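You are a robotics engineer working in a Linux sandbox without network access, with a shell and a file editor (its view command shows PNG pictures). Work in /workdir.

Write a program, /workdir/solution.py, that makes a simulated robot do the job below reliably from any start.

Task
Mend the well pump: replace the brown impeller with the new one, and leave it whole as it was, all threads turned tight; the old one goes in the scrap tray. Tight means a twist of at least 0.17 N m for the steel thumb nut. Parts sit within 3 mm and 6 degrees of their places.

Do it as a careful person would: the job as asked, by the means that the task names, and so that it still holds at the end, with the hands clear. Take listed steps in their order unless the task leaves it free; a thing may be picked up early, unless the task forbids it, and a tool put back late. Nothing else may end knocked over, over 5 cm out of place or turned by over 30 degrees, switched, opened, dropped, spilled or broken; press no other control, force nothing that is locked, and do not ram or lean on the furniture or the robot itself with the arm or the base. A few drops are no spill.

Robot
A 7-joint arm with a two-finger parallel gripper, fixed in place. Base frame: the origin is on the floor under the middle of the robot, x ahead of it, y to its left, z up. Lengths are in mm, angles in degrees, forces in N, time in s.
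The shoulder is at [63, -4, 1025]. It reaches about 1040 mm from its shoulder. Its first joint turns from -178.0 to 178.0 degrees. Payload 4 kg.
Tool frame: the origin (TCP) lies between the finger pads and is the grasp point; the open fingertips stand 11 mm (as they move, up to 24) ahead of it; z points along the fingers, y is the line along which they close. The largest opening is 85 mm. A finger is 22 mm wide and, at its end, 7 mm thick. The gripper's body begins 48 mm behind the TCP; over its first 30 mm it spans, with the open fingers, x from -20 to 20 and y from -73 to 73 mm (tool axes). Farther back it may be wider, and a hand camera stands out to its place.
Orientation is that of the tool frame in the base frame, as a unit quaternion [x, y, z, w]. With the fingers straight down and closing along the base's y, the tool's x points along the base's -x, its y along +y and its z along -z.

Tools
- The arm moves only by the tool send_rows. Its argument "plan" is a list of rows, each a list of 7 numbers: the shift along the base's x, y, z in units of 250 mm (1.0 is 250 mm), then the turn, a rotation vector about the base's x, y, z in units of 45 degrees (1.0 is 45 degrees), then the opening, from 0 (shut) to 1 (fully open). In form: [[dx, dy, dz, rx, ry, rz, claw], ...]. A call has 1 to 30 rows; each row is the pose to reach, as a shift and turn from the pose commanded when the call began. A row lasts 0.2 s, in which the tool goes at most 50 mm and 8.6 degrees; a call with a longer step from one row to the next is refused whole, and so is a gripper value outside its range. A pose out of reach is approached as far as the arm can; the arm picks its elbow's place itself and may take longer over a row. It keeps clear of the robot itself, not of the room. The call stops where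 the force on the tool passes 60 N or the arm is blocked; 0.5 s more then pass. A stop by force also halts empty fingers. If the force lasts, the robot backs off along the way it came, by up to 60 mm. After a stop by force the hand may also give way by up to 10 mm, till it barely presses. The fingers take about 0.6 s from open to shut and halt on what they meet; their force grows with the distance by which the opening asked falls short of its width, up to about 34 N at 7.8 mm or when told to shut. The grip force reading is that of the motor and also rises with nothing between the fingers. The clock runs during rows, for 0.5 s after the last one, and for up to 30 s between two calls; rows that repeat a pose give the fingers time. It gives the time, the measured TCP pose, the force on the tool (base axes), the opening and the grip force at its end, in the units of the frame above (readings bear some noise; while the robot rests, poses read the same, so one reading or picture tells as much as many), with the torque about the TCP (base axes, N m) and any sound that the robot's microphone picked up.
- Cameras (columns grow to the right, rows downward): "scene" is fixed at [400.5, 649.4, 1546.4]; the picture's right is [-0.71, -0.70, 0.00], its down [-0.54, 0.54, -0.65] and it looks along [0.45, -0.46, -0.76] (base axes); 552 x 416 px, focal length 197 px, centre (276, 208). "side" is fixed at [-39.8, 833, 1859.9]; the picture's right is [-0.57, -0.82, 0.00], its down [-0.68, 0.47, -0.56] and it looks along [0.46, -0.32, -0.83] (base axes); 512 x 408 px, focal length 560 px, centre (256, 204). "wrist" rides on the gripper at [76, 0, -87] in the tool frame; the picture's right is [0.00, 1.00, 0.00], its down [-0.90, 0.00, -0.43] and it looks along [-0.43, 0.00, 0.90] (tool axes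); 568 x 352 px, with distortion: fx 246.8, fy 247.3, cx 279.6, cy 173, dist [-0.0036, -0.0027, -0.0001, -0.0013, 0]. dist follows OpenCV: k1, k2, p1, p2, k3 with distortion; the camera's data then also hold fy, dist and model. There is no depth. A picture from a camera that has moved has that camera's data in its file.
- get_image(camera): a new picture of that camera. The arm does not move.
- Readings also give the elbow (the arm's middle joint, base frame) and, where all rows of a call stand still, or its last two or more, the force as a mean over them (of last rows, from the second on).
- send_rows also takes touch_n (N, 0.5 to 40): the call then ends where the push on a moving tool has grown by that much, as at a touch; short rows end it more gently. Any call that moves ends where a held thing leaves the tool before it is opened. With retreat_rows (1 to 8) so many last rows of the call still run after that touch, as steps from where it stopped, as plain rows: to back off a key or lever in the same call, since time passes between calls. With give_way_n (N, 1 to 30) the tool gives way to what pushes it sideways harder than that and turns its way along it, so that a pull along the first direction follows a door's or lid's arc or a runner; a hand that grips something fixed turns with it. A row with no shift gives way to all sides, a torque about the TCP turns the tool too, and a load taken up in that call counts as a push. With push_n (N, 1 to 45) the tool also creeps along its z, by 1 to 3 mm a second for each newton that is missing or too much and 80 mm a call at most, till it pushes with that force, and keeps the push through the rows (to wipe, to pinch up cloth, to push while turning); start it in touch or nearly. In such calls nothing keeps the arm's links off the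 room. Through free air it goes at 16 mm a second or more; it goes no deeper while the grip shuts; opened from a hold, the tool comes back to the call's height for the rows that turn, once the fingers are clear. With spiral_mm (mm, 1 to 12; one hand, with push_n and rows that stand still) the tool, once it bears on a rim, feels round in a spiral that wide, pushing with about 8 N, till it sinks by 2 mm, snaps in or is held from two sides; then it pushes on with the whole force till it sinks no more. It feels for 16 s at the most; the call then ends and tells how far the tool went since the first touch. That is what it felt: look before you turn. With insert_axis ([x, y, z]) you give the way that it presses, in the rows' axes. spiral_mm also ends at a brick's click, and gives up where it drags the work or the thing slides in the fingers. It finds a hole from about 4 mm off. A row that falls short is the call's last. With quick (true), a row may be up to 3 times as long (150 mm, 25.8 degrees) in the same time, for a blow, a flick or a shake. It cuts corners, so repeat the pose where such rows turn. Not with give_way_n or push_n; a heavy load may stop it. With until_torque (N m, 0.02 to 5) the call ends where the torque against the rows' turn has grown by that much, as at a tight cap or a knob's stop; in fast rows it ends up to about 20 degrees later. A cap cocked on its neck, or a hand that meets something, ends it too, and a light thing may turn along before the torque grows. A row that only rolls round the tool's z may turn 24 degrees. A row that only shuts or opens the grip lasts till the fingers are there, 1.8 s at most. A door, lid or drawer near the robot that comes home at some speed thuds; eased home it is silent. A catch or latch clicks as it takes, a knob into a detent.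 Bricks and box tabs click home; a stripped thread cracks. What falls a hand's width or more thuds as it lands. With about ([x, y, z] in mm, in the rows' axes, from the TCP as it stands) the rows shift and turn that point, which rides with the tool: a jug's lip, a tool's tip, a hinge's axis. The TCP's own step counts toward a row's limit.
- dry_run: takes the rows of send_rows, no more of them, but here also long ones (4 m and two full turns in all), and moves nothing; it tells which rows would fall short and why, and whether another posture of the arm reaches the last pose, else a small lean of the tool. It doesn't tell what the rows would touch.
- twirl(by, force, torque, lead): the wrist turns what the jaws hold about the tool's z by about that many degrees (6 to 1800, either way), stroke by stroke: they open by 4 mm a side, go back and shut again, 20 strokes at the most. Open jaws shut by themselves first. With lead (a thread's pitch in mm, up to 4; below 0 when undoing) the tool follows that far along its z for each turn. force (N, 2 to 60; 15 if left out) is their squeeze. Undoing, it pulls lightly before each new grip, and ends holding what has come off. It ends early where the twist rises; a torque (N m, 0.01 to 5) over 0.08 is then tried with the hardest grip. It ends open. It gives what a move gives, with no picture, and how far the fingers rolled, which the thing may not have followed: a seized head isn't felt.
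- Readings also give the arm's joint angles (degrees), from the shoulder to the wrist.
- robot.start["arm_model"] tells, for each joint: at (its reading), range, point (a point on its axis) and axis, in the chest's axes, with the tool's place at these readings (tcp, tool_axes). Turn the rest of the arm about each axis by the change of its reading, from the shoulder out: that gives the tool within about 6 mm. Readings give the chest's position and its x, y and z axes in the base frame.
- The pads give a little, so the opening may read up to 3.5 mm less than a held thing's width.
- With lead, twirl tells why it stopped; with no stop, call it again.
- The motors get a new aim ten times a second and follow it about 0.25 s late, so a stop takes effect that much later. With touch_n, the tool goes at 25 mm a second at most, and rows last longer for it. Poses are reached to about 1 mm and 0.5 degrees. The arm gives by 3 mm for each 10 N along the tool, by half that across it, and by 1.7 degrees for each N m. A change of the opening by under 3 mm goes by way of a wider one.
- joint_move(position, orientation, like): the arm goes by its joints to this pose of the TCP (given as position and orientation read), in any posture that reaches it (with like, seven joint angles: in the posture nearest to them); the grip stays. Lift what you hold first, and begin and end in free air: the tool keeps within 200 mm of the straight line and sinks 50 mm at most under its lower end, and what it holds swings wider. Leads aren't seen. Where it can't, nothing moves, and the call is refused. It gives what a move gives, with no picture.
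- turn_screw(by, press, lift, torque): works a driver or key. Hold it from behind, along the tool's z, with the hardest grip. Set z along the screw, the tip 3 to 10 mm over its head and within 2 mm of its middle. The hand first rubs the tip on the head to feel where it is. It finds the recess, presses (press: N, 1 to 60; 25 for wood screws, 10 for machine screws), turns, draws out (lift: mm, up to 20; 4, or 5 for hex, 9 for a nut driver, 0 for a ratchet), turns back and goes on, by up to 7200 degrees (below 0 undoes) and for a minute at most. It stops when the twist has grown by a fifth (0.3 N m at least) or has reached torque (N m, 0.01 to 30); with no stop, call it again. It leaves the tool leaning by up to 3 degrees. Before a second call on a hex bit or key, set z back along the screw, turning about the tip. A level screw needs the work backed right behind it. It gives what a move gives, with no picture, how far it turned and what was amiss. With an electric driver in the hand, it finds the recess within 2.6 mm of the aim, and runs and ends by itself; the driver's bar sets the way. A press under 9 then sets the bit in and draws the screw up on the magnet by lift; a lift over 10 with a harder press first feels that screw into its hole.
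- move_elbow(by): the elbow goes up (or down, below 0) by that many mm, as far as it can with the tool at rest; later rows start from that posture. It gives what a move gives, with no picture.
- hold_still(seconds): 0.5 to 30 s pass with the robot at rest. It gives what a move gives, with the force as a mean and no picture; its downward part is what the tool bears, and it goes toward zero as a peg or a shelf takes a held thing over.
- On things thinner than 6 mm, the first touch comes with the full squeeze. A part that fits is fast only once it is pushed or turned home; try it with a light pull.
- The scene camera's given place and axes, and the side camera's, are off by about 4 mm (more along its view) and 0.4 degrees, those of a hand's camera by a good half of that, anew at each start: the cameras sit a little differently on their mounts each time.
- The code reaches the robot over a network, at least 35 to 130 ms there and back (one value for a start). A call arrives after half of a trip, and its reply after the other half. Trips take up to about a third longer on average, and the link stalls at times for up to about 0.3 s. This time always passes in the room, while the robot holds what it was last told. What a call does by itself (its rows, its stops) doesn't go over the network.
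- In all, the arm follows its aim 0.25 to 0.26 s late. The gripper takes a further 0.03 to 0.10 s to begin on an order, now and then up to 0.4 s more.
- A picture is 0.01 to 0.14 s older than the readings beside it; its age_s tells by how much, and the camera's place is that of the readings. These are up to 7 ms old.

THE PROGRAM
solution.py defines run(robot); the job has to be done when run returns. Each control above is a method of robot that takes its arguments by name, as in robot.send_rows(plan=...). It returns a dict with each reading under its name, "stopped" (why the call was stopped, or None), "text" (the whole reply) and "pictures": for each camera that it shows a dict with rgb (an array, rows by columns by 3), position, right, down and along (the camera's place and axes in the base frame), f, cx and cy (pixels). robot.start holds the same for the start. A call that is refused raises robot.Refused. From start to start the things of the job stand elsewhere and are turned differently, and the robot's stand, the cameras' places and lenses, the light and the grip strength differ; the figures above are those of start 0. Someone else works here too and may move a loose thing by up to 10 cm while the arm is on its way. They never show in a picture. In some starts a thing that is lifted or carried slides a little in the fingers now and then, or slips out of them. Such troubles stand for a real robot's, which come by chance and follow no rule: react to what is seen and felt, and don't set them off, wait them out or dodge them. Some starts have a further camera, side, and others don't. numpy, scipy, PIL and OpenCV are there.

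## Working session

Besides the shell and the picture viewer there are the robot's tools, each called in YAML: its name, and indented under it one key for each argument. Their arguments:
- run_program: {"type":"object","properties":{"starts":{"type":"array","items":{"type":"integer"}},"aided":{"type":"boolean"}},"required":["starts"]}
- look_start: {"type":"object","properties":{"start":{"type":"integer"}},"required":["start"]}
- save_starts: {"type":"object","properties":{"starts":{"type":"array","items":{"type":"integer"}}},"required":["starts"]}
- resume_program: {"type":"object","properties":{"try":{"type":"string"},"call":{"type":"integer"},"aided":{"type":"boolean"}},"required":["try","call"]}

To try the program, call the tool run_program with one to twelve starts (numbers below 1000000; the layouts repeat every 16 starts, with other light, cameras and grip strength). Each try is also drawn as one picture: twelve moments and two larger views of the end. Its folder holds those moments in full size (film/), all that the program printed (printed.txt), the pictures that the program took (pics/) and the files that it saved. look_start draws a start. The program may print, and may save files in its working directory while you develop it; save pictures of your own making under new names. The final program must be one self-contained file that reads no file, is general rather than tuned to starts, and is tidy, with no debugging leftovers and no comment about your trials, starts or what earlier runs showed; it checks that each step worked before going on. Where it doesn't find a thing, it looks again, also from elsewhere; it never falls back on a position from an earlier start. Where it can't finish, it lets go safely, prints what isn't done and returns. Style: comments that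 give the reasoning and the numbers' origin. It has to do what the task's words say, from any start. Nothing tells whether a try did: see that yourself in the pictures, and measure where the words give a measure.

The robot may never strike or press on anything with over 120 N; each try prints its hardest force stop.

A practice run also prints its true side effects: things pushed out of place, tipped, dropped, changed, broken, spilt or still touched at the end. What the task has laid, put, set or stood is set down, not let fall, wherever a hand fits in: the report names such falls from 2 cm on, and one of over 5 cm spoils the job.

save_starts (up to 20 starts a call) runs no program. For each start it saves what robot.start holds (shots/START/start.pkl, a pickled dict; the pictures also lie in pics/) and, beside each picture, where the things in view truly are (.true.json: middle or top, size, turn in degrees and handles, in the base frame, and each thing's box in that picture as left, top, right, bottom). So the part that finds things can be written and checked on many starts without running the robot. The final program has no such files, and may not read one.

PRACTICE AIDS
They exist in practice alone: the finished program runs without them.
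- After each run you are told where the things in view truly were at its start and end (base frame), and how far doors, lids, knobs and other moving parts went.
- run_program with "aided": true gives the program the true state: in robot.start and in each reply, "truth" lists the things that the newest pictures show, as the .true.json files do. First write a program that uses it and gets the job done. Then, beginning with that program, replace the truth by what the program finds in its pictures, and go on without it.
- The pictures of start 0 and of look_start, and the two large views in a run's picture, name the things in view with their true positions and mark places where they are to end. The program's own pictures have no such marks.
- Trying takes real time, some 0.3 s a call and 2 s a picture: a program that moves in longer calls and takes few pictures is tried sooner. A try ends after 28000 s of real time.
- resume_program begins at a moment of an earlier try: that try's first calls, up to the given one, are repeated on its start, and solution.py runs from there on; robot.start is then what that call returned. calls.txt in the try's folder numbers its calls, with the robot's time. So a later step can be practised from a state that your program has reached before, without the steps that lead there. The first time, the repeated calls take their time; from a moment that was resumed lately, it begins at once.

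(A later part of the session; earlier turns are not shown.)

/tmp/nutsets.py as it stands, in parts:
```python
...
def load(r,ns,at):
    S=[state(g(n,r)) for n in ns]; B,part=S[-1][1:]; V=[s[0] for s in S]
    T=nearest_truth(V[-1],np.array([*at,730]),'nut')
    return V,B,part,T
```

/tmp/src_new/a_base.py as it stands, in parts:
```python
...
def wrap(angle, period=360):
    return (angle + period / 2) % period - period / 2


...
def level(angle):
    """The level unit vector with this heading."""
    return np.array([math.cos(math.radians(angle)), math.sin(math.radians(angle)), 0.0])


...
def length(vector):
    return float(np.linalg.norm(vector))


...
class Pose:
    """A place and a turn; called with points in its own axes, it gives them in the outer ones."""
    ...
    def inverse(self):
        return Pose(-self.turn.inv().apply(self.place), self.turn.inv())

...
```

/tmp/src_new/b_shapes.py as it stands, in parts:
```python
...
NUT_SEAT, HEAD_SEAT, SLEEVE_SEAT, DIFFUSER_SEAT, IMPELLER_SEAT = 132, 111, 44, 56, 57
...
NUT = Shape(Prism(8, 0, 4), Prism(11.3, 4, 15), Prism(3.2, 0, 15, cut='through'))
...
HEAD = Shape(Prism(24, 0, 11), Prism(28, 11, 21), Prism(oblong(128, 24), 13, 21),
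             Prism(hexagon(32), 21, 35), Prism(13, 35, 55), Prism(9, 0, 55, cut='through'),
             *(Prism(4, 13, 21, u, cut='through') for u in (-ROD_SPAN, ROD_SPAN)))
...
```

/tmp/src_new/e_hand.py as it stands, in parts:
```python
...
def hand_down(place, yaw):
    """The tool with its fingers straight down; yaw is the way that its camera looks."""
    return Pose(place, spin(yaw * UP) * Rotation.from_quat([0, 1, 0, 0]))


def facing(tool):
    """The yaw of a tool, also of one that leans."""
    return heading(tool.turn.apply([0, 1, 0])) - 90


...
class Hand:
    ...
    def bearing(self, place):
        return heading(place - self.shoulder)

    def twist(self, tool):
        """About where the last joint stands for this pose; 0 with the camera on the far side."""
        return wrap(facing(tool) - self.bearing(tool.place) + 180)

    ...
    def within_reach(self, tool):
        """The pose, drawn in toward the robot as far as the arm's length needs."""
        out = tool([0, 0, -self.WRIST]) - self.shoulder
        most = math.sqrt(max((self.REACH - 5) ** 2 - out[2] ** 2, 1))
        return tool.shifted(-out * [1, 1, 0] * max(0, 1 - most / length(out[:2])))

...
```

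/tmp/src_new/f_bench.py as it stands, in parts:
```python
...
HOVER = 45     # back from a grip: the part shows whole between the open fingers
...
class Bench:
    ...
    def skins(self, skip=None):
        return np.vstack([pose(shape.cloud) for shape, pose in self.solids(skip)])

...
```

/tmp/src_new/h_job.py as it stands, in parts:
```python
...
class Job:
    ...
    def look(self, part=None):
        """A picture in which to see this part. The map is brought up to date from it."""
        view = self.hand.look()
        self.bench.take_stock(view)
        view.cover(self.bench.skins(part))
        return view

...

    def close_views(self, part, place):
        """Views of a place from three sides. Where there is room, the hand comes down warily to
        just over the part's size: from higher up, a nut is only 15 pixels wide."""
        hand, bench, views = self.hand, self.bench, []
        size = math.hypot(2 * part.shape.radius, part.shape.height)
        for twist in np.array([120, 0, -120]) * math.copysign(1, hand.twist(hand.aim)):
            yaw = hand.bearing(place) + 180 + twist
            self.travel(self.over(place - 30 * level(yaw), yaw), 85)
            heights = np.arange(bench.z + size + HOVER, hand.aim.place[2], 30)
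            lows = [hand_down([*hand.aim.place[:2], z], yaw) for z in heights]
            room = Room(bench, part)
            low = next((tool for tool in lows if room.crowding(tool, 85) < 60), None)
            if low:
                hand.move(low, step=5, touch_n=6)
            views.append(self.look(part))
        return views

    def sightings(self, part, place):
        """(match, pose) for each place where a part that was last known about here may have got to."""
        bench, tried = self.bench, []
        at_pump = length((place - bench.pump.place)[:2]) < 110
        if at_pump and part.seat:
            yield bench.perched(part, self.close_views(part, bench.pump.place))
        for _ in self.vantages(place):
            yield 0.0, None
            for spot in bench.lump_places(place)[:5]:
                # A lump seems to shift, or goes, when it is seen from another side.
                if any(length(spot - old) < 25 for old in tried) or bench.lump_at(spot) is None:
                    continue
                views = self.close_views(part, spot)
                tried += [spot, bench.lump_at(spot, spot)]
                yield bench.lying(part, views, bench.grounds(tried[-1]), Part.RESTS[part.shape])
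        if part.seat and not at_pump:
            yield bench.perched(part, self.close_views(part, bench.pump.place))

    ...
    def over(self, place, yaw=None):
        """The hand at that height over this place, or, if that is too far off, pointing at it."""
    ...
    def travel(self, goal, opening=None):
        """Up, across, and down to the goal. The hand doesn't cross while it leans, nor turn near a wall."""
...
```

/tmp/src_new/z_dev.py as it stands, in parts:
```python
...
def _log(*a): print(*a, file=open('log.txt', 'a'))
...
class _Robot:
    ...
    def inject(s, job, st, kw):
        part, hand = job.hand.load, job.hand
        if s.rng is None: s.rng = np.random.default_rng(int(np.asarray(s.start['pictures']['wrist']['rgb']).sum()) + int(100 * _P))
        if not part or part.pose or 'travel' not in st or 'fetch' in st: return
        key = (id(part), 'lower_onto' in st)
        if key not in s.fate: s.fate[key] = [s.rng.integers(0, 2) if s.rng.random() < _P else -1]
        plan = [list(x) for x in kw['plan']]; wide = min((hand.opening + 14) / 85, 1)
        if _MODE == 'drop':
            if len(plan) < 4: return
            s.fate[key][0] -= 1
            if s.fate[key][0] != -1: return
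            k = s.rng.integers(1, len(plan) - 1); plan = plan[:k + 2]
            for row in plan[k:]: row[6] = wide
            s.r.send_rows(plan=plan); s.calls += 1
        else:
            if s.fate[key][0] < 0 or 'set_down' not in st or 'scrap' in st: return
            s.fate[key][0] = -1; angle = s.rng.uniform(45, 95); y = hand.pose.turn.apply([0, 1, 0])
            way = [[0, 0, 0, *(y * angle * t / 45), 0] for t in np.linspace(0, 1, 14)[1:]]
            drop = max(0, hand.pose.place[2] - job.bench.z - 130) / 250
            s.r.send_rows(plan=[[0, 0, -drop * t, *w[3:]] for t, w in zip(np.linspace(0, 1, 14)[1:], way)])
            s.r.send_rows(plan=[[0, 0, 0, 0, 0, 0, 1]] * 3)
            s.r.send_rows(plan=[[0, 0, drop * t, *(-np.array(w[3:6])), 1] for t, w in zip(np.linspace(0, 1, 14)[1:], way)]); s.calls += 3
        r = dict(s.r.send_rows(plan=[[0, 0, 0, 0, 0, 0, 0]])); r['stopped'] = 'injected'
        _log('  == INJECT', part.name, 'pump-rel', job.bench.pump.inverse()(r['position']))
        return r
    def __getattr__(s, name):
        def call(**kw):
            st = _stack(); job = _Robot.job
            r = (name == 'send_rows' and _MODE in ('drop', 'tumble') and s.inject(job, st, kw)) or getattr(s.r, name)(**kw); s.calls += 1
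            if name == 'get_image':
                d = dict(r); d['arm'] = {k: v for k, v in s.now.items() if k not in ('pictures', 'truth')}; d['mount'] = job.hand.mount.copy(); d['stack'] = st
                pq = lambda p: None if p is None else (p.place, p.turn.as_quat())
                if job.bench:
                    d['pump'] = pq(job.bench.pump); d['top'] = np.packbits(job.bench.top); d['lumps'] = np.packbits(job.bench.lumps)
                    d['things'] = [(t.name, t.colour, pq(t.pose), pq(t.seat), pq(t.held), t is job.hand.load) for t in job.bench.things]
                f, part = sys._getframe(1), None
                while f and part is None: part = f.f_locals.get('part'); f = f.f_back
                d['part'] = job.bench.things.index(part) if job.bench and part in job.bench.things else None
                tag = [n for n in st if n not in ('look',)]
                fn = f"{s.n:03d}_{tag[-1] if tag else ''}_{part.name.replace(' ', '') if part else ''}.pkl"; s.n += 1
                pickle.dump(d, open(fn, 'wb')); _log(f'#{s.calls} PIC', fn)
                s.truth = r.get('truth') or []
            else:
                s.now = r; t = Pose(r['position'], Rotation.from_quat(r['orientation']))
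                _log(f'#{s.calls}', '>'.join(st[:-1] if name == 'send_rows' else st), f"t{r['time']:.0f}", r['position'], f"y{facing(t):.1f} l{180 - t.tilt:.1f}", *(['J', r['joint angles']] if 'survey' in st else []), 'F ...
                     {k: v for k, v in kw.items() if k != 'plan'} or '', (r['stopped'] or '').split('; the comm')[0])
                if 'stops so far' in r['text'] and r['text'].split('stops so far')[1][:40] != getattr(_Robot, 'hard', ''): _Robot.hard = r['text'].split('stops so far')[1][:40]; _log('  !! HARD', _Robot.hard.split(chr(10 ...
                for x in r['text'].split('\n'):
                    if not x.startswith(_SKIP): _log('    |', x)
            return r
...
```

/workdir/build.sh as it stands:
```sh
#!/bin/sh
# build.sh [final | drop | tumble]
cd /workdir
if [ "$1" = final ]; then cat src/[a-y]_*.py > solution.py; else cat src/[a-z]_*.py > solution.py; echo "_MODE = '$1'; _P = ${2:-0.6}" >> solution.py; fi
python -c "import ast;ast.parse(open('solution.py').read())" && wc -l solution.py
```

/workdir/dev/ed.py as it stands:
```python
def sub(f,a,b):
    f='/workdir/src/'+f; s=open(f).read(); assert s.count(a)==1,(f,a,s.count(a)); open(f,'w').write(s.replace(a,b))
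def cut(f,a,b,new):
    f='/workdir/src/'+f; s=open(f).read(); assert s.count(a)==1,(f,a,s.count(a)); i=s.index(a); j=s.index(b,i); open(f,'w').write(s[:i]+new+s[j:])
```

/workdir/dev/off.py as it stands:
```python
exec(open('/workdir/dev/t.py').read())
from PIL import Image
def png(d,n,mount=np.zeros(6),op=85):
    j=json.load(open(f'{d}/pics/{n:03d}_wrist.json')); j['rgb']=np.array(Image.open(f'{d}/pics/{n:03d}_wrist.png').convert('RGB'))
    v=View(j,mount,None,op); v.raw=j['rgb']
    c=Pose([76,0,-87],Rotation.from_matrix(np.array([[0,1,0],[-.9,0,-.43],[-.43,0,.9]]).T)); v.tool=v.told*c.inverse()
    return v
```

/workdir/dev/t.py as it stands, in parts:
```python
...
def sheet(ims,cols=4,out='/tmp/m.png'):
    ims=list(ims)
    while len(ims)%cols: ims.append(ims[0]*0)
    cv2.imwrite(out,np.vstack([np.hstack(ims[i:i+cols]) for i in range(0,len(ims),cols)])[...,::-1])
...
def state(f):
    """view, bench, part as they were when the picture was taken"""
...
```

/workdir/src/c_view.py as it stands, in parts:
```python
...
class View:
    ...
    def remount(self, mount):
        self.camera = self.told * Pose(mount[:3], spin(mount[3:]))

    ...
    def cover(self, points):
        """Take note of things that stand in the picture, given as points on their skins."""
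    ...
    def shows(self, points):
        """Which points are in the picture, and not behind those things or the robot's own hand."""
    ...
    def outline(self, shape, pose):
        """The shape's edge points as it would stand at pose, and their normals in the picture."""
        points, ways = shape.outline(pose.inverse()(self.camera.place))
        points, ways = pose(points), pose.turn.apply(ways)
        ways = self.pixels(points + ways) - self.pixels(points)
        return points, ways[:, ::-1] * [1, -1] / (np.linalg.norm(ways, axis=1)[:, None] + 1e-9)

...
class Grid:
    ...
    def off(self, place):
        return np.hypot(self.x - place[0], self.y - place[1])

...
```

```bash
cd /workdir && cat > /tmp/p2.py <<'EOF'
exec(open('/workdir/dev/off.py').read())
d='runs/046_start10014'
ns=sorted(int(f.split('/')[-1].split('_')[0]) for f in glob.glob(d+'/pics/*wrist.png'))
for n in ns:
    v=png(d,n); print(n,np.round(v.tool.place),round(wrap(facing(v.tool))),end=' | ')
sheet([png(d,n).raw for n in ns[8:14]],2)
EOF
python /tmp/p2.py; grep -n "def calibrate" -A45 src/d_survey.py
```

```text
0 [ 354.  294. 1087.] 0 | 4 [ 359.  436. 1050.] -12 | 8 [ 466.  339. 1051.] 108 | 13 [442. 462. 919.] 93 | 15 [408. 425. 919.] -177 | 19 [446. 392. 920.] -87 | 22 [480. 429. 919.] 3 | 29 [480. 390. 933.] 0 | 33 [480. 392. 927.] 73 | 94 [412. 434. 882.] -12 | 99 [462. 450. 883.] -132 | 104 [452. 400. 883.] 108 | 108 [ 490.  354. 1041.] 102 | 112 [ 506.  418. 1041.] -134 | 114 [ 308.  567. 1041.] 156 | 116 [ 593.  310. 1039.] -60 | 119 [ 467.  459. 1040.] -132 | 121 [ 327.  497. 1041.] 1 | 125 [ 523.  322. 1040.] 94 | 127 [439. 428. 938.] 110 | 131 [456. 400. 884.] 108 | 137 [462. 450. 882.] -132 | 141 [413. 435. 883.] -12 | 145 [ 405.  439. 1041.] -11 | 147 [ 471.  456. 1042.]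 -135 | 149 [ 308.  568. 1042.] 156 | 152 [ 599.  309. 1041.] -60 | 154 [ 468.  459. 1041.] -132 | 156 [ 328.  498. 1041.] 2 | 160 [ 524.  322. 1040.] 95 | 162 [446. 428. 940.] 110 | 165 [452. 400. 882.] 108 | 169 [462. 451. 883.] -132 | 174 [415. 433. 882.] -12 | 177 [ 406.  440. 1042.] -11 | 180 [ 471.  456. 1040.] -135 | 182 [ 309.  567. 1040.] 156 | 184 [ 598.  310. 1042.] -60 | 186 [ 467.  458. 1041.] -132 | 188 [ 328.  497. 1041.] 2 | 192 [ 524.  322. 1042.] 95 | 1:def calibrate(views, pump):
2-    """Find the hand camera's mounting error and the pump's pose together, from the round marks
3-    that several views share. Gives (mount, pose, the marks' miss in pixels)."""
4-    screws = [(SCREW, np.array(place, float)) for place in SCREWS]
5-    tops = [(NUT, np.array([u, 0.0, NUT_SEAT])) for u in (-ROD_SPAN, ROD_SPAN)]
6-    tops.append((SPOUT, np.array([0.0, 0.0, HEAD_SEAT + HEAD.height - SPOUT.height])))
7-    body = np.vstack([HEAD.cloud + HEAD_SEAT * UP, SLEEVE.cloud + SLEEVE_SEAT * UP]
8-                     + [NUT.cloud + place for _, place in tops[:2]])
9-    state = np.r_[np.zeros(6), pump.place, pump.yaw]
10-    spread = np.array([2.5] * 3 + [0.3] * 3)  # how far such a camera is said to be off
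11-
12-    def apply(state):
13-        for view in views:
14-            view.remount(state[:6])
15-        return upright(state[6:9], state[9])
16-
17-    def misses(state):
18-        pose = apply(state)
19-        return np.ravel([view.pixels(pose(mark)) - pixel for view, mark, pixel in sightings])
20-
21-    # The screws stand alone on the blue, so they can be told from far off; the rest follows.
22-    for marks, reach in ((screws, 12), (screws + tops, 4), (screws + tops, 1)):
23-        pump, sightings = apply(state), []
24-        for view in views:
25-            view.cover(pump(body))
26-            for shape, place in marks:
27-                score, pose = search([view], shape, [pump * Pose(place)], lattice(0.7, reach, reach, 0))
28-                if score > 0.45:
29-                    top = shape.height * UP
30-                    pose = fit([view], shape, pose, [1, 1, 0, 0, 0, 0])
31-                    sightings.append((view, place + top, view.pixels(pose(top))))
32-        if len(sightings) < 6:
33-            return np.zeros(6), pump, math.inf
34-        for scale in (3, 1, 0.3):
35-            state = least_squares(lambda s: np.r_[misses(s), 0.3 * s[:6] / spread], state,
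36-                                  loss='cauchy', f_scale=scale).x
37-    miss = np.linalg.norm(misses(state).reshape(-1, 2), axis=1)
38-    # Of the marks in all views, a dozen must agree.
39-    return state[:6], apply(state), np.sort(miss)[11] if len(miss) > 11 else math.inf
40-
41-
```

View /tmp/m.png

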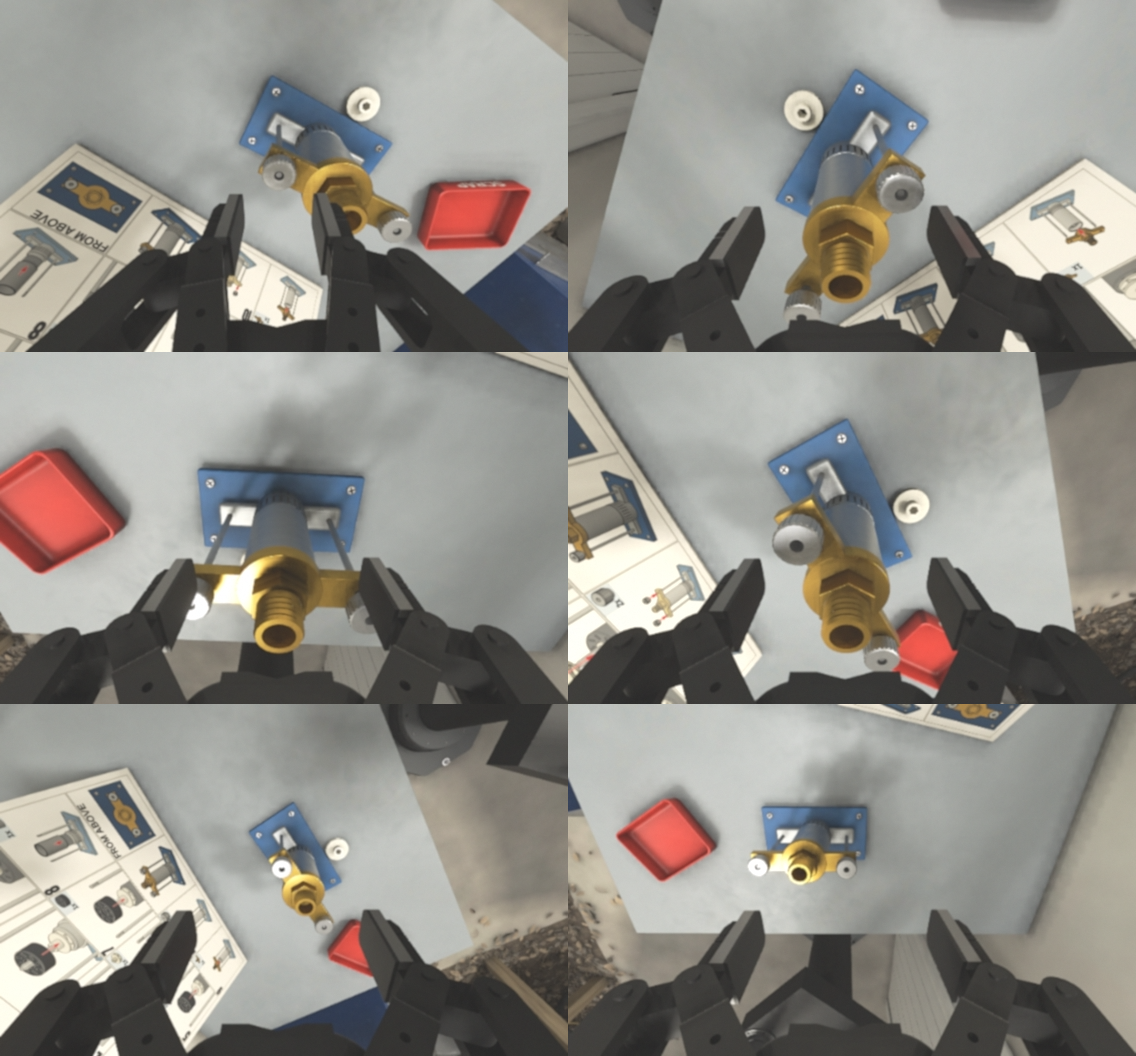

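```bash
cd /workdir && cat > /tmp/v.py <<'EOF'
exec(open('/workdir/dev/off.py').read())
f=sorted(glob.glob('runs/042_start8008/*take*nut.pkl'))[1]
v,B,part=state(f); part.pose=None
c=v.tool.inverse()*v.told; v.opening=85
spots=[(52,0,138),(35,8,132),(0,0,160),(60,0,132),(52,0,145)]
for z in (163,190,205,220,240):
  for off in (-30,0,15,35):
    W=np.zeros((12,len(spots)))
    for k,yaw in enumerate(range(0,360,30)):
        v.tool=hand_down(B.pump([0,0,z])+off*level(yaw),yaw); v.told=v.tool*c; v.remount(np.zeros(6)); v.cover(B.skins(part))
        for j,s in enumerate(spots):
            pts,_=v.outline(NUT,B.pump*Pose(s)); W[k,j]=min(1,v.shows(pts).mean()/0.6)
    print(z,off,W.reshape(3,4,-1).mean(0).min(0),end=' | ')
  print()
EOF
python /tmp/v.py
```

```text
163 -30 [0.62 0.75 1.   0.48 0.63] | 163 0 [0.86 0.89 1.   0.71 0.83] | 163 15 [1.   0.96 1.   0.94 0.97] | 163 35 [1.   1.   1.   0.98 1.  ] | 
190 -30 [1.   0.87 1.   0.98 0.99] | 190 0 [1.   0.98 1.   1.   1.  ] | 190 15 [1. 1. 1. 1. 1.] | 190 35 [1. 1. 1. 1. 1.] | 
205 -30 [1.   0.91 1.   1.   1.  ] | 205 0 [1. 1. 1. 1. 1.] | 205 15 [1. 1. 1. 1. 1.] | 205 35 [1. 1. 1. 1. 1.] | 
220 -30 [1.   0.94 1.   1.   1.  ] | 220 0 [1. 1. 1. 1. 1.] | 220 15 [1. 1. 1. 1. 1.] | 220 35 [1. 1. 1. 1. 1.] | 
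240 -30 [1.   0.98 1.   1.   1.  ] | 240 0 [1. 1. 1. 1. 1.] | 240 15 [1. 1. 1. 1. 1.] | 240 35 [1. 1. 1. 1. 1.] | 
```

```bash
cd /workdir && cat > /tmp/e.py <<'EOF'
exec(open('/workdir/dev/ed.py').read())
sub('h_job.py','''    def close_views(self, part, place):
''','''    def sides(self, place):
        """The hand's yaws for looking at a place from three sides, the nearest first."""
        hand = self.hand
        return hand.bearing(place) + 180 + np.array([120, 0, -120]) * math.copysign(1, hand.twist(hand.aim))

    def pump_views(self, part):
        """Views of the pump from 45 mm over its spout; from lower down, the fingers hide the rods' ends."""
        place, views = self.bench.pump([0, 0, HEAD_SEAT + HEAD.height + HOVER]), []
        for yaw in self.sides(place):
            self.travel(self.hand.within_reach(hand_down(place, yaw)), 85)
            views.append(self.look(part))
        return views

    def close_views(self, part, place):
''')
sub('h_job.py','''        for twist in np.array([120, 0, -120]) * math.copysign(1, hand.twist(hand.aim)):
            yaw = hand.bearing(place) + 180 + twist
            self.travel(self.over(place - 30''','''        for yaw in self.sides(place):
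            self.travel(self.over(place - 30''')
s=open('/workdir/src/h_job.py').read(); assert s.count('self.close_views(part, bench.pump.place)')==2
open('/workdir/src/h_job.py','w').write(s.replace('self.close_views(part, bench.pump.place)','self.pump_views(part)'))
EOF
python /tmp/e.py; sed -n '/    def travel/,/    def hold/p' src/h_job.py; awk 'length>120' src/[a-h]_*.py
```

```text
    def travel(self, goal, opening=None):
        """Up, across, and down to the goal. The hand doesn't cross while it leans, nor turn near a wall."""
        hand, height = self.hand, self.clear_height(goal)
        turns = abs(hand.twist(goal) - hand.twist(hand.aim)) > 15
        if hand.aim.place[2] < height - 3 and not hand.rise(height - hand.aim.place[2], step=15):
            if hand.now['stopped']:
                raise Failed('the hand is held down')
        for tool in (hand.aim, goal):
            place = self.bench.drawn_in(np.array([*tool.place[:2], max(height, tool.place[2])]))
            if lean(tool) > 15 or (turns and length((place - tool.place)[:2]) > 5):
                hand.fly(hand.within_reach(hand_down(place, facing(tool))), opening)
        low = goal.place[2] < height - 3
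        hand.fly(hand.within_reach(goal.shifted((height - goal.place[2]) * UP)) if low else goal, opening)
        hand.mind_elbow()
        if low:
            if lean(goal) > 15 and not hand.move(goal, step=5, touch_n=8) and hand.now['stopped']:
                raise Failed('something is in the way of the hand')
            hand.fly(goal, opening, step=25)

    def hold(self, part, pose):
```

```bash
cd /workdir && cat > /tmp/e.py <<'EOF'
exec(open('/workdir/dev/ed.py').read())
sub('z_dev.py','''        if not part or part.pose or 'travel' not in st or 'fetch' in st: return
''','''        if _MODE == 'near':
            if not part or part.pose or 'fetch' in st or not ('travel' in st or 'creep' in st): return
            key = (id(part), 'lower_onto' in st); plan = [list(x) for x in kw['plan']]
            if key not in s.fate: s.fate[key] = s.rng.uniform(0, 30) if s.rng.random() < _P else None
            if s.fate[key] is None: return
            ends = [length((hand.aim.place + 250 * np.array(r[:3]) - job.bench.pump.place)[:2] - (part.seat.place - job.bench.pump.place)[:2]) for r in plan]
            if key[1]: ks = [k for k, e in enumerate(ends) if e < s.fate[key] * 0.7 + 1]
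            elif s.fate[key] < 15: ks = [int(s.rng.integers(0, len(plan)))]
            else: ks = [k for k, e in enumerate(ends) if e > s.fate[key] - 15]
            if not ks: return
            s.fate[key] = None; plan = plan[:ks[0] + 1]; plan += [plan[-1][:6] + [min((hand.opening + 10) / 85, 1)]]
            s.r.send_rows(plan=plan); s.r.send_rows(plan=[[0, 0, 0.08 * t, 0, 0, 0, plan[-1][6]] for t in (1, 2)])
            r = dict(s.r.send_rows(plan=[[0, 0, 0, 0, 0, 0, 0]])); r['stopped'] = 'injected'; s.calls += 2
            _log('  == INJECT', part.name, 'pump-rel', job.bench.pump.inverse()(r['position']))
            return r
        if not part or part.pose or 'travel' not in st or 'fetch' in st: return
''')
sub('z_dev.py',"_MODE in ('drop', 'tumble')","_MODE in ('drop', 'tumble', 'near')")
EOF
python /tmp/e.py; ./build.sh near 0.5
```

```text
2135 solution.py
```

run_program:
  starts: [11000,11001,11002,11003,11004,11005,11006,11007]
  aided: true

```text
start 11000: the program ran to its end; ended at 3632 s after 1674 calls; force stops 0; side effects: none; picture: runs/047_start11000/film.png
truly, at the start (base frame, mm): impeller middle [399.0, 433.0, 729.0], turned 165.0 degrees; steel sleeve middle [477.0, 463.0, 803.0], turned -45.0 degrees; brass pump head middle [477.0, 463.0, 859.0], turned -45.0 degrees; steel thumb nut middle [441.0, 500.0, 860.0], turned -45.0 degrees; steel thumb nut middle [514.0, 426.0, 860.0], turned -45.0 degrees; scrap tray top [319.0, 555.0, 724.0], turned 56.0 degrees
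truly, at the end (base frame, mm): impeller middle [477.0, 463.0, 822.0], turned -46.0 degrees; steel sleeve middle [478.0, 463.0, 803.0], turned 57.0 degrees; brass pump head middle [478.0, 464.0, 859.0], turned 135.0 degrees; steel thumb nut middle [441.0, 500.0, 860.0], turned 99.0 degrees; steel thumb nut middle [497.0, 445.0, 866.0], turned -125.0 degrees; brown impeller middle [319.0, 554.0, 733.0], turned -10.0 degrees; scrap tray top [319.0, 555.0, 724.0], turned 56.0 degrees; pump leaflet middle [714.0, 670.0, 853.0], turned -57.0 degrees; scrap tray middle [319.0, 555.0, 734.0], turned 56.0 degrees
The nut is neither in the fingers nor in its place; looking for it.
The nut is neither in the fingers nor in its place; looking for it.
The nut is neither in the fingers nor in its place; looking for it.
The nut is neither in the fingers nor in its place; looking for it.
The head is neither in the fingers nor in its place; looking for it.
The sleeve is neither in the fingers nor in its place; looking for it.
The new impeller is neither in the fingers nor in its place; looking for it.
The new impeller is neither in the fingers nor in its place; looking for it.
The diffuser is neither in the fingers nor in its place; looking for it.
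The sleeve is neither in the fingers nor in its place; looking for it.
The nut is neither in the fingers nor in its place; looking for it.
The nut is neither in the fingers nor in its place; looking for it.
The nut is neither in the fingers nor in its place; looking for it.
The nut is neither in the fingers nor in its place; looking for it.
Stopped: the nut is not to be seen.
Not done: close the pump, tighten the nuts, check the scrap tray.

start 11001: the program ran to its end; ended at 1583 s after 832 calls; force stops 0; side effects: none; picture: runs/047_start11001/film.png
truly, at the start (base frame, mm): impeller middle [365.0, 473.0, 729.0], turned -96.0 degrees; steel sleeve middle [477.0, 534.0, 803.0], turned -45.0 degrees; brass pump head middle [477.0, 534.0, 859.0], turned -45.0 degrees; steel thumb nut middle [441.0, 571.0, 860.0], turned -45.0 degrees; steel thumb nut middle [514.0, 497.0, 860.0], turned -45.0 degrees; scrap tray top [273.0, 642.0, 724.0], turned -173.0 degrees
truly, at the end (base frame, mm): impeller middle [477.0, 534.0, 822.0], turned -105.0 degrees; steel sleeve middle [477.0, 534.0, 803.0], turned -45.0 degrees; brass pump head middle [477.0, 533.0, 859.0], turned -45.0 degrees; steel thumb nut middle [441.0, 571.0, 860.0], turned -34.0 degrees; steel thumb nut middle [514.0, 497.0, 860.0], turned -63.0 degrees; brown impeller middle [273.0, 642.0, 733.0], turned -34.0 degrees; scrap tray top [273.0, 642.0, 724.0], turned -173.0 degrees; scrap tray middle [273.0, 642.0, 734.0], turned -173.0 degrees
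The nut is neither in the fingers nor in its place; looking for it.
The head is neither in the fingers nor in its place; looking for it.
The impeller is neither in the fingers nor in its place; looking for it.
The new impeller is neither in the fingers nor in its place; looking for it.
The diffuser is neither in the fingers nor in its place; looking for it.
The head is neither in the fingers nor in its place; looking for it.
The nut is neither in the fingers nor in its place; looking for it.
The nuts bear a twist of 0.42 and 0.43 N m.
The pump is mended.

start 11002: the program ran to its end; ended at 571 s after 265 calls; force stops 0; side effects: pump worn on the floor; pump worn was dropped, not set down; picture: runs/047_start11002/film.png
truly, at the start (base frame, mm): impeller middle [342.0, 435.0, 729.0], turned 63.0 degrees; steel sleeve middle [442.0, 498.0, 803.0], turned -45.0 degrees; brass pump head middle [442.0, 498.0, 859.0], turned -45.0 degrees; steel thumb nut middle [405.0, 535.0, 860.0], turned -45.0 degrees; steel thumb nut middle [479.0, 462.0, 860.0], turned -45.0 degrees; scrap tray top [214.0, 678.0, 724.0], turned -59.0 degrees
truly, at the end (base frame, mm): black diffuser middle [441.0, 497.0, 785.0], turned -44.0 degrees; impeller middle [442.0, 498.0, 804.0], turned -45.0 degrees; black diffuser middle [443.0, 498.0, 803.0], turned -44.0 degrees; impeller middle [342.0, 435.0, 729.0], turned 63.0 degrees; black diffuser middle [416.0, 378.0, 729.0], turned -29.0 degrees; steel sleeve middle [550.0, 427.0, 759.0], turned -34.0 degrees; brass pump head middle [586.0, 330.0, 747.0], turned -73.0 degrees; steel thumb nut middle [323.0, 572.0, 727.0], turned -153.0 degrees; steel thumb nut middle [538.0, 379.0, 727.0], turned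 170.0 degrees; brown impeller middle [-718.0, 785.0, 18.0], turned 118.0 degrees; scrap tray top [208.0, 683.0, 724.0], turned -58.0 degrees; pump leaflet middle [552.0, 769.0, 853.0], turned -54.0 degrees
The nut is neither in the fingers nor in its place; looking for it.
The impeller is neither in the fingers nor in its place; looking for it.
Stopped: the impeller is not to be seen.
Not done: scrap the brown impeller, fit the new impeller, close the pump, tighten the nuts, check the scrap tray.

start 11003: the program ran to its end; ended at 451 s after 188 calls; force stops 0; side effects: none; picture: runs/047_start11003/film.png
truly, at the start (base frame, mm): impeller middle [214.0, 637.0, 729.0], turned -17.0 degrees; steel sleeve middle [477.0, 534.0, 803.0], turned -45.0 degrees; brass pump head middle [477.0, 534.0, 859.0], turned -45.0 degrees; steel thumb nut middle [441.0, 571.0, 860.0], turned -45.0 degrees; steel thumb nut middle [514.0, 497.0, 860.0], turned -45.0 degrees; scrap tray top [341.0, 693.0, 724.0], turned -33.0 degrees
truly, at the end (base frame, mm): impeller middle [214.0, 637.0, 729.0], turned -17.0 degrees; steel sleeve middle [477.0, 534.0, 803.0], turned -45.0 degrees; brass pump head middle [477.0, 534.0, 859.0], turned -45.0 degrees; steel thumb nut middle [400.0, 532.0, 732.0], turned 135.0 degrees; steel thumb nut middle [550.0, 402.0, 727.0], turned 172.0 degrees; scrap tray top [341.0, 693.0, 724.0], turned -33.0 degrees; scrap tray middle [341.0, 693.0, 734.0], turned -33.0 degrees; pump leaflet middle [599.0, 774.0, 853.0], turned -26.0 degrees
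The nut is neither in the fingers nor in its place; looking for it.
The nut is neither in the fingers nor in its place; looking for it.
Stopped: the hand has no room to get at the nut.
Not done: scrap the brown impeller, fit the new impeller, close the pump, tighten the nuts, check the scrap tray.

start 11004: the program ran to its end; ended at 5022 s after 2163 calls; force stops 0; side effects: none; picture: runs/047_start11004/film.png
truly, at the start (base frame, mm): impeller middle [689.0, -9.0, 729.0], turned 98.0 degrees; steel sleeve middle [615.0, -60.0, 803.0], turned -90.0 degrees; brass pump head middle [615.0, -60.0, 859.0], turned -90.0 degrees; steel thumb nut middle [615.0, -8.0, 860.0], turned -90.0 degrees; steel thumb nut middle [615.0, -112.0, 860.0], turned -90.0 degrees; scrap tray top [529.0, 160.0, 724.0], turned -38.0 degrees; scrap tray middle [529.0, 160.0, 734.0], turned -38.0 degrees
truly, at the end (base frame, mm): impeller middle [615.0, -60.0, 822.0], turned 30.0 degrees; steel sleeve middle [615.0, -60.0, 803.0], turned -135.0 degrees; brass pump head middle [615.0, -61.0, 859.0], turned -90.0 degrees; steel thumb nut middle [615.0, -8.0, 860.0], turned -106.0 degrees; steel thumb nut middle [552.0, -309.0, 732.0], turned 130.0 degrees; brown impeller middle [530.0, 159.0, 733.0], turned 4.0 degrees; scrap tray top [529.0, 160.0, 724.0], turned -38.0 degrees; pump leaflet middle [864.0, -108.0, 853.0], turned -96.0 degrees; scrap tray middle [529.0, 160.0, 734.0], turned -38.0 degrees
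The nut is neither in the fingers nor in its place; looking for it.
The sleeve is neither in the fingers nor in its place; looking for it.
The diffuser is neither in the fingers nor in its place; looking for it.
The sleeve is neither in the fingers nor in its place; looking for it.
The nut is neither in the fingers nor in its place; looking for it.
Stopped: the nut could not be picked up.
Not done: close the pump, tighten the nuts, check the scrap tray.

start 11005: the program ran to its end; ended at 2325 s after 942 calls; force stops 0; side effects: pump nut1 on the floor; picture: runs/047_start11005/film.png
truly, at the start (base frame, mm): impeller middle [448.0, 540.0, 729.0], turned 75.0 degrees; steel sleeve middle [510.0, 465.0, 803.0], turned 0.0 degrees; brass pump head middle [510.0, 465.0, 859.0], turned 0.0 degrees; steel thumb nut middle [458.0, 465.0, 860.0], turned 0.0 degrees; steel thumb nut middle [562.0, 465.0, 860.0], turned 0.0 degrees; scrap tray top [281.0, 427.0, 724.0], turned 33.0 degrees
truly, at the end (base frame, mm): impeller middle [448.0, 540.0, 729.0], turned 75.0 degrees; steel sleeve middle [510.0, 465.0, 803.0], turned 0.0 degrees; brass pump head middle [510.0, 465.0, 859.0], turned 0.0 degrees; steel thumb nut middle [354.0, 525.0, 727.0], turned -120.0 degrees; steel thumb nut middle [520.0, -222.0, 12.0], turned 59.0 degrees; scrap tray top [281.0, 427.0, 724.0], turned 33.0 degrees; pump leaflet middle [418.0, 764.0, 853.0], turned 14.0 degrees; scrap tray middle [281.0, 427.0, 734.0], turned 33.0 degrees
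The nut is neither in the fingers nor in its place; looking for it.
Stopped: the nut could not be picked up.
Not done: scrap the brown impeller, fit the new impeller, close the pump, tighten the nuts, check the scrap tray.

start 11006: the program ran to its end; ended at 2094 s after 861 calls; force stops 0; side effects: pump worn was dropped, not set down; picture: runs/047_start11006/film.png
truly, at the start (base frame, mm): impeller middle [378.0, 398.0, 729.0], turned 162.0 degrees; steel sleeve middle [442.0, 428.0, 803.0], turned -45.0 degrees; brass pump head middle [442.0, 428.0, 859.0], turned -45.0 degrees; steel thumb nut middle [405.0, 464.0, 860.0], turned -45.0 degrees; steel thumb nut middle [479.0, 391.0, 860.0], turned -45.0 degrees; scrap tray top [261.0, 593.0, 724.0], turned -15.0 degrees
truly, at the end (base frame, mm): black diffuser middle [441.0, 427.0, 785.0], turned -45.0 degrees; impeller middle [442.0, 428.0, 804.0], turned -45.0 degrees; black diffuser middle [442.0, 427.0, 803.0], turned -45.0 degrees; impeller middle [378.0, 398.0, 729.0], turned 162.0 degrees; black diffuser middle [298.0, 476.0, 729.0], turned -42.0 degrees; steel sleeve middle [527.0, 488.0, 759.0], turned -58.0 degrees; brass pump head middle [562.0, 345.0, 747.0], turned -70.0 degrees; steel thumb nut middle [372.0, 547.0, 727.0], turned -30.0 degrees; steel thumb nut middle [514.0, 296.0, 727.0], turned 173.0 degrees; brown impeller middle [384.0, 435.0, 739.0], turned -66.0 degrees; scrap tray top [261.0, 593.0, 724.0], turned -15.0 degrees; scrap tray middle [261.0, 593.0, 734.0], turned -15.0 degrees; pump leaflet middle [690.0, 567.0, 853.0], turned -56.0 degrees
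The nut is neither in the fingers nor in its place; looking for it.
The impeller is neither in the fingers nor in its place; looking for it.
Stopped: the impeller could not be picked up.
Not done: scrap the brown impeller, fit the new impeller, close the pump, tighten the nuts, check the scrap tray.

start 11007: the program ran to its end; ended at 1107 s after 551 calls; force stops 0; side effects: pump sleeve on the floor; picture: runs/047_start11007/film.png
truly, at the start (base frame, mm): impeller middle [667.0, 315.0, 729.0], turned -18.0 degrees; steel sleeve middle [548.0, 180.0, 803.0], turned -45.0 degrees; brass pump head middle [548.0, 180.0, 859.0], turned -45.0 degrees; steel thumb nut middle [511.0, 217.0, 860.0], turned -45.0 degrees; steel thumb nut middle [585.0, 143.0, 860.0], turned -45.0 degrees; scrap tray top [403.0, 179.0, 724.0], turned -145.0 degrees; scrap tray middle [403.0, 179.0, 734.0], turned -145.0 degrees; pump leaflet middle [737.0, 480.0, 853.0], turned -41.0 degrees
truly, at the end (base frame, mm): black diffuser middle [548.0, 181.0, 785.0], turned -45.0 degrees; black diffuser middle [549.0, 182.0, 803.0], turned -47.0 degrees; impeller middle [548.0, 180.0, 822.0], turned 18.0 degrees; black diffuser middle [549.0, 180.0, 821.0], turned -19.0 degrees; steel sleeve middle [-1932.0, -12.0, 27.0], turned -9.0 degrees; brass pump head middle [657.0, 71.0, 747.0], turned -59.0 degrees; steel thumb nut middle [645.0, 216.0, 727.0], turned -133.0 degrees; steel thumb nut middle [583.0, 276.0, 727.0], turned 102.0 degrees; brown impeller middle [413.0, 187.0, 733.0], turned -77.0 degrees; scrap tray top [403.0, 179.0, 724.0], turned -145.0 degrees; pump leaflet middle [761.0, 504.0, 853.0], turned -47.0 degrees; scrap tray middle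 [403.0, 179.0, 734.0], turned -145.0 degrees
The nut is neither in the fingers nor in its place; looking for it.
The nut is neither in the fingers nor in its place; looking for it.
The sleeve is neither in the fingers nor in its place; looking for it.
The sleeve is neither in the fingers nor in its place; looking for it.
The sleeve is neither in the fingers nor in its place; looking for it.
The diffuser is neither in the fingers nor in its place; looking for it.
The sleeve is neither in the fingers nor in its place; looking for it.
Stopped: the sleeve is not to be seen.
Not done: close the pump, tighten the nuts, check the scrap tray.
```

```bash
cd /workdir; L(){ grep -n "==\|!!" runs/047_start$1/log.txt | grep -v "parking\|in_hand\|take_stock" | sed 's/np.float64//g; s/array//; s/  */ /g' | cut -c1-150; }; L 11004 | awk '/INJECT nut/{n=NR} {a[NR]=$0} END{for(i=n;i<=NR&&i<n+75;i++)print a[i]}'
```

```text
873: == INJECT nut pump-rel [-51.8 -0.63 252.2 ]
876: !! lower_onto (nut) Lost()
877: !! screw_on (nut) Lost()
884: == perched (nut) -> (0.00, None) [6s] 
900: == lying (nut) -> (0.58, P([ 620.73 -201.83 735.1 ] yaw 180.0 tilt 180.0)) 
901: == SEEK nut pump-rel [-141.32 -5.94 7.5 ] tilt 180 ('err', ([-0.73, 0.83, -0.6 ]), 'true tilt', 180)
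905: == check (nut) -> (0.59, P([ 620.12 -201.91 735.1 ] yaw 180.0 tilt 180.0)) confirm
906: == any_grip (nut) -> (P([ 613.07 -205.98 746.19] yaw -150.0 tilt 140.0), 23.50) 
914: == check (nut) -> (0.52, P([ 620.48 -201.94 735.1 ] yaw 180.0 tilt 180.0)) confirm
920: == grip (nut) -> True 
954: == lying (nut) -> (0.30, P([ 557.84 -305.58 731.4 ] yaw -123.7 tilt 90.0)) 
970: == lying (nut) -> (0.00, None) 
989: == lying (nut) -> (0.00, None) 
1009: == lying (nut) -> (0.00, None) 
1024: == perched (nut) -> (0.37, P([ 616.46 -101.8 863.4 ] yaw -179.5 tilt 90.0)) [6s] 
1025: == SEEK nut pump-rel [-41.35 5.93 143.3 ] tilt 90 ('err', ([ 6.04, 93.85, -3.4 ]), 'true tilt', 0)
1026: == set_down (nut) -> True [21s] 
1029: == check (nut) -> (0.00, P([ 615.85 -105. 863.4 ] yaw -177.5 tilt 90.0)) confirm
1036: == perched (nut) -> (0.36, P([ 616.16 -102.69 863.4 ] yaw -176.0 tilt 90.0)) [6s] 
1053: == lying (nut) -> (0.00, None) 
1061: == lying (nut) -> (0.00, None) 
1079: == lying (nut) -> (0.31, P([ 404.65 -216.32 731.4 ] yaw -178.6 tilt 90.0)) 
1110: == lying (nut) -> (0.00, None) 
1111: == SEEK nut pump-rel [-42.49 6.22 143.3 ] tilt 90 ('err', ([ 6.34, 94.99, -3.4 ]), 'true tilt', 0)
1115: == check (nut) -> (0.00, P([ 614.34 -105.7 863.4 ] yaw -172.8 tilt 90.0)) confirm
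1122: == perched (nut) -> (0.38, P([ 616.4 -100.98 863.4 ] yaw 179.9 tilt 90.0)) [6s] 
1137: == lying (nut) -> (0.00, None) 
1151: == lying (nut) -> (0.00, None) 
1167: == lying (nut) -> (0.00, None) 
1186: == lying (nut) -> (0.00, None) 
1211: == lying (nut) -> (0.00, None) 
1212: == SEEK nut pump-rel [-40.46 5.98 143.3 ] tilt 90 ('err', ([ 6.1 , 92.96, -3.4 ]), 'true tilt', 0)
1216: == check (nut) -> (0.00, P([ 614.46 -104.6 863.4 ] yaw -174.6 tilt 90.0)) confirm
1223: == perched (nut) -> (0.38, P([ 616.5 -101.73 863.4 ] yaw -179.4 tilt 90.0)) [6s] 
1240: == lying (nut) -> (0.00, None) 
1256: == lying (nut) -> (0.00, None) 
1274: == lying (nut) -> (0.00, None) 
1296: == lying (nut) -> (0.00, None) 
1319: == lying (nut) -> (0.00, None) 
1320: == SEEK nut pump-rel [-41.28 5.88 143.3 ] tilt 90 ('err', ([ 6. , 93.78, -3.4 ]), 'true tilt', 0)
1324: == check (nut) -> (0.00, P([ 614.49 -105.23 863.4 ] yaw -173.9 tilt 90.0)) confirm
1331: == perched (nut) -> (0.38, P([ 616.66 -101.85 863.4 ] yaw -179.4 tilt 90.0)) [6s] 
1348: == lying (nut) -> (0.00, None) 
1364: == lying (nut) -> (0.00, None) 
1382: == lying (nut) -> (0.00, None) 
1404: == lying (nut) -> (0.00, None) 
1424: == lying (nut) -> (0.00, None) 
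1425: == SEEK nut pump-rel [-41.43 5.72 143.3 ] tilt 90 ('err', ([ 5.84, 93.93, -3.4 ]), 'true tilt', 0)
1429: == check (nut) -> (0.00, P([ 614.73 -105.48 863.4 ] yaw -174.4 tilt 90.0)) confirm
1436: == perched (nut) -> (0.37, P([ 616.6 -100.99 863.4 ] yaw -179.3 tilt 90.0)) [6s] 
1453: == lying (nut) -> (0.00, None) 
1469: == lying (nut) -> (0.00, None) 
1489: == lying (nut) -> (0.00, None) 
1511: == lying (nut) -> (0.00, None) 
1523: == lying (nut) -> (0.00, None) 
1542: == lying (nut) -> (0.00, None) [2s] 
1543: == SEEK nut pump-rel [-40.57 5.79 143.3 ] tilt 90 ('err', ([ 5.9 , 93.07, -3.4 ]), 'true tilt', 0)
1547: == check (nut) -> (0.00, P([ 614.7 -105.08 863.4 ] yaw -175.5 tilt 90.0)) confirm
1554: == perched (nut) -> (0.36, P([ 616.24 -101.48 863.4 ] yaw -179.3 tilt 90.0)) [6s] 
1571: == lying (nut) -> (0.00, None) 
1587: == lying (nut) -> (0.00, None) 
1604: == lying (nut) -> (0.00, None) 
1624: == lying (nut) -> (0.00, None) 
1649: == lying (nut) -> (0.00, None) 
1650: == SEEK nut pump-rel [-41.05 6.14 143.3 ] tilt 90 ('err', ([ 6.26, 93.55, -3.4 ]), 'true tilt', 0)
1654: == check (nut) -> (0.00, P([ 615.13 -105.56 863.4 ] yaw -177.3 tilt 90.0)) confirm
1661: == perched (nut) -> (0.37, P([ 616.58 -101.57 863.4 ] yaw -178.6 tilt 90.0)) [6s] 
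1680: == lying (nut) -> (0.30, P([ 556.58 -304.58 731.4 ] yaw -148.4 tilt 90.0)) 
1696: == lying (nut) -> (0.00, None) 
1712: == lying (nut) -> (0.00, None) 
1728: == lying (nut) -> (0.00, None) 
1745: == lying (nut) -> (0.00, None) 
1746: == SEEK nut pump-rel [-41.19 5.8 143.3 ] tilt 90 ('err', ([ 5.92, 93.69, -3.4 ]), 'true tilt', 0)
1749: == check (nut) -> (0.00, P([ 617.78 -106.16 863.4 ] yaw 179.4 tilt 90.0)) confirm
1756: == perched (nut) -> (0.36, P([ 616.35 -101.35 863.4 ] yaw -179.0 tilt 90.0)) [6s] 
```

```bash
cd /workdir && sed -n 921,954p runs/047_start11004/log.txt | grep PIC; cat > /tmp/s.py <<'EOF'
exec(open('/workdir/dev/t.py').read())
# all close-view triples that have a nut on its side near their middle
out=[]
for d in sorted(glob.glob('runs/*')):
    fs=sorted(glob.glob(d+'/*close_views_nut.pkl'))
    for k in range(0,len(fs)-2,3):
        tri=fs[k:k+3]; ids=[int(x.split('/')[-1][:3]) for x in tri]
        if ids[2]-ids[0]!=2: continue
        R=[pickle.load(open(f,'rb')) for f in tri]
        if not all('lumps' in r for r in R): continue
        spot=np.mean([r['arm']['position'] for r in R],0)
        T=[t for r in R for t in (r.get('truth') or []) if 'nut' in t['name'] and 'centre' in t and length((t['centre']-spot)[:2])<35 and t['centre'][2]<760]
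        if T: out.append((tri,T[-1],spot))
pickle.dump(out,open('/tmp/nuts.pkl','wb')); print(len(out)); 
import collections; print(collections.Counter(round(o[1]['tilt']/10)*10 for o in out))
print([ (o[0][0][5:23],o[1]['tilt']) for o in out if 20<o[1]['tilt']<160])
EOF
python /tmp/s.py
```

```text
#756 PIC 127_check_hold_nut.pkl
#768 PIC 128_vantages_nut.pkl
#772 PIC 129_close_views_nut.pkl
#777 PIC 130_close_views_nut.pkl
#782 PIC 131_close_views_nut.pkl
141
Counter({0: 69, 90: 56, 180: 16})
[('018_start0/012_clo', 90), ('019_start13/038_cl', 90), ('019_start3/026_clo', 90), ('019_start9/029_clo', 90), ('020_start0/013_clo', 90), ('020_start0/029_clo', 90), ('020_start3/013_clo', 90), ('020_start3/028_clo', 90), ('020_start4/013_clo', 90), ('020_start4/033_clo', 90), ('020_start9/013_clo', 90), ('020_start9/025_clo', 90), ('025_start2005/016_', 90), ('025_start2005/081_', 90), ('025_start2013/048_', 90), ('026_start3001/057_', 90), ('026_start3006/152_', 90), ('028_start3007/104_', 90), ('029_start4001/020_', 90), ('029_start4003/019_', 90), ('029_start4003/031_', 90), ('029_start4003/044_', 90), ('029_start4003/053_', 90), ('029_start4003/080_', 90), ('029_start4003/089_', 90), ('029_start4003/102_', 90), ('029_start4003/114_', 90), ('029_start4007/057_', 90), ('029_start4014/051_', 90), ('029_start4015/070_', 90), ('030_start4004/017_', 90), ('030_start4004/051_', 90), ('044_start8008/022_', 90), ('047_start11000/021', 90), ('047_start11000/038', 90), ('047_start11000/213', 90), ('047_start11000/233', 90), ('047_start11000/247', 90), ('047_start11001/014', 90), ('047_start11003/021', 90), ('047_start11004/129', 90), ('047_start11004/155', 90), ('047_start11004/178', 90), ('047_start11004/204', 90), ('047_start11004/230', 90), ('047_start11004/256', 90), ('047_start11004/285',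 90), ('047_start11004/311', 90), ('047_start11004/337', 90), ('047_start11004/363', 90), ('047_start11004/389', 90), ('047_start11004/415', 90), ('047_start11004/441', 90), ('047_start11004/467', 90), ('047_start11004/496', 90), ('047_start11006/021', 90)]
```

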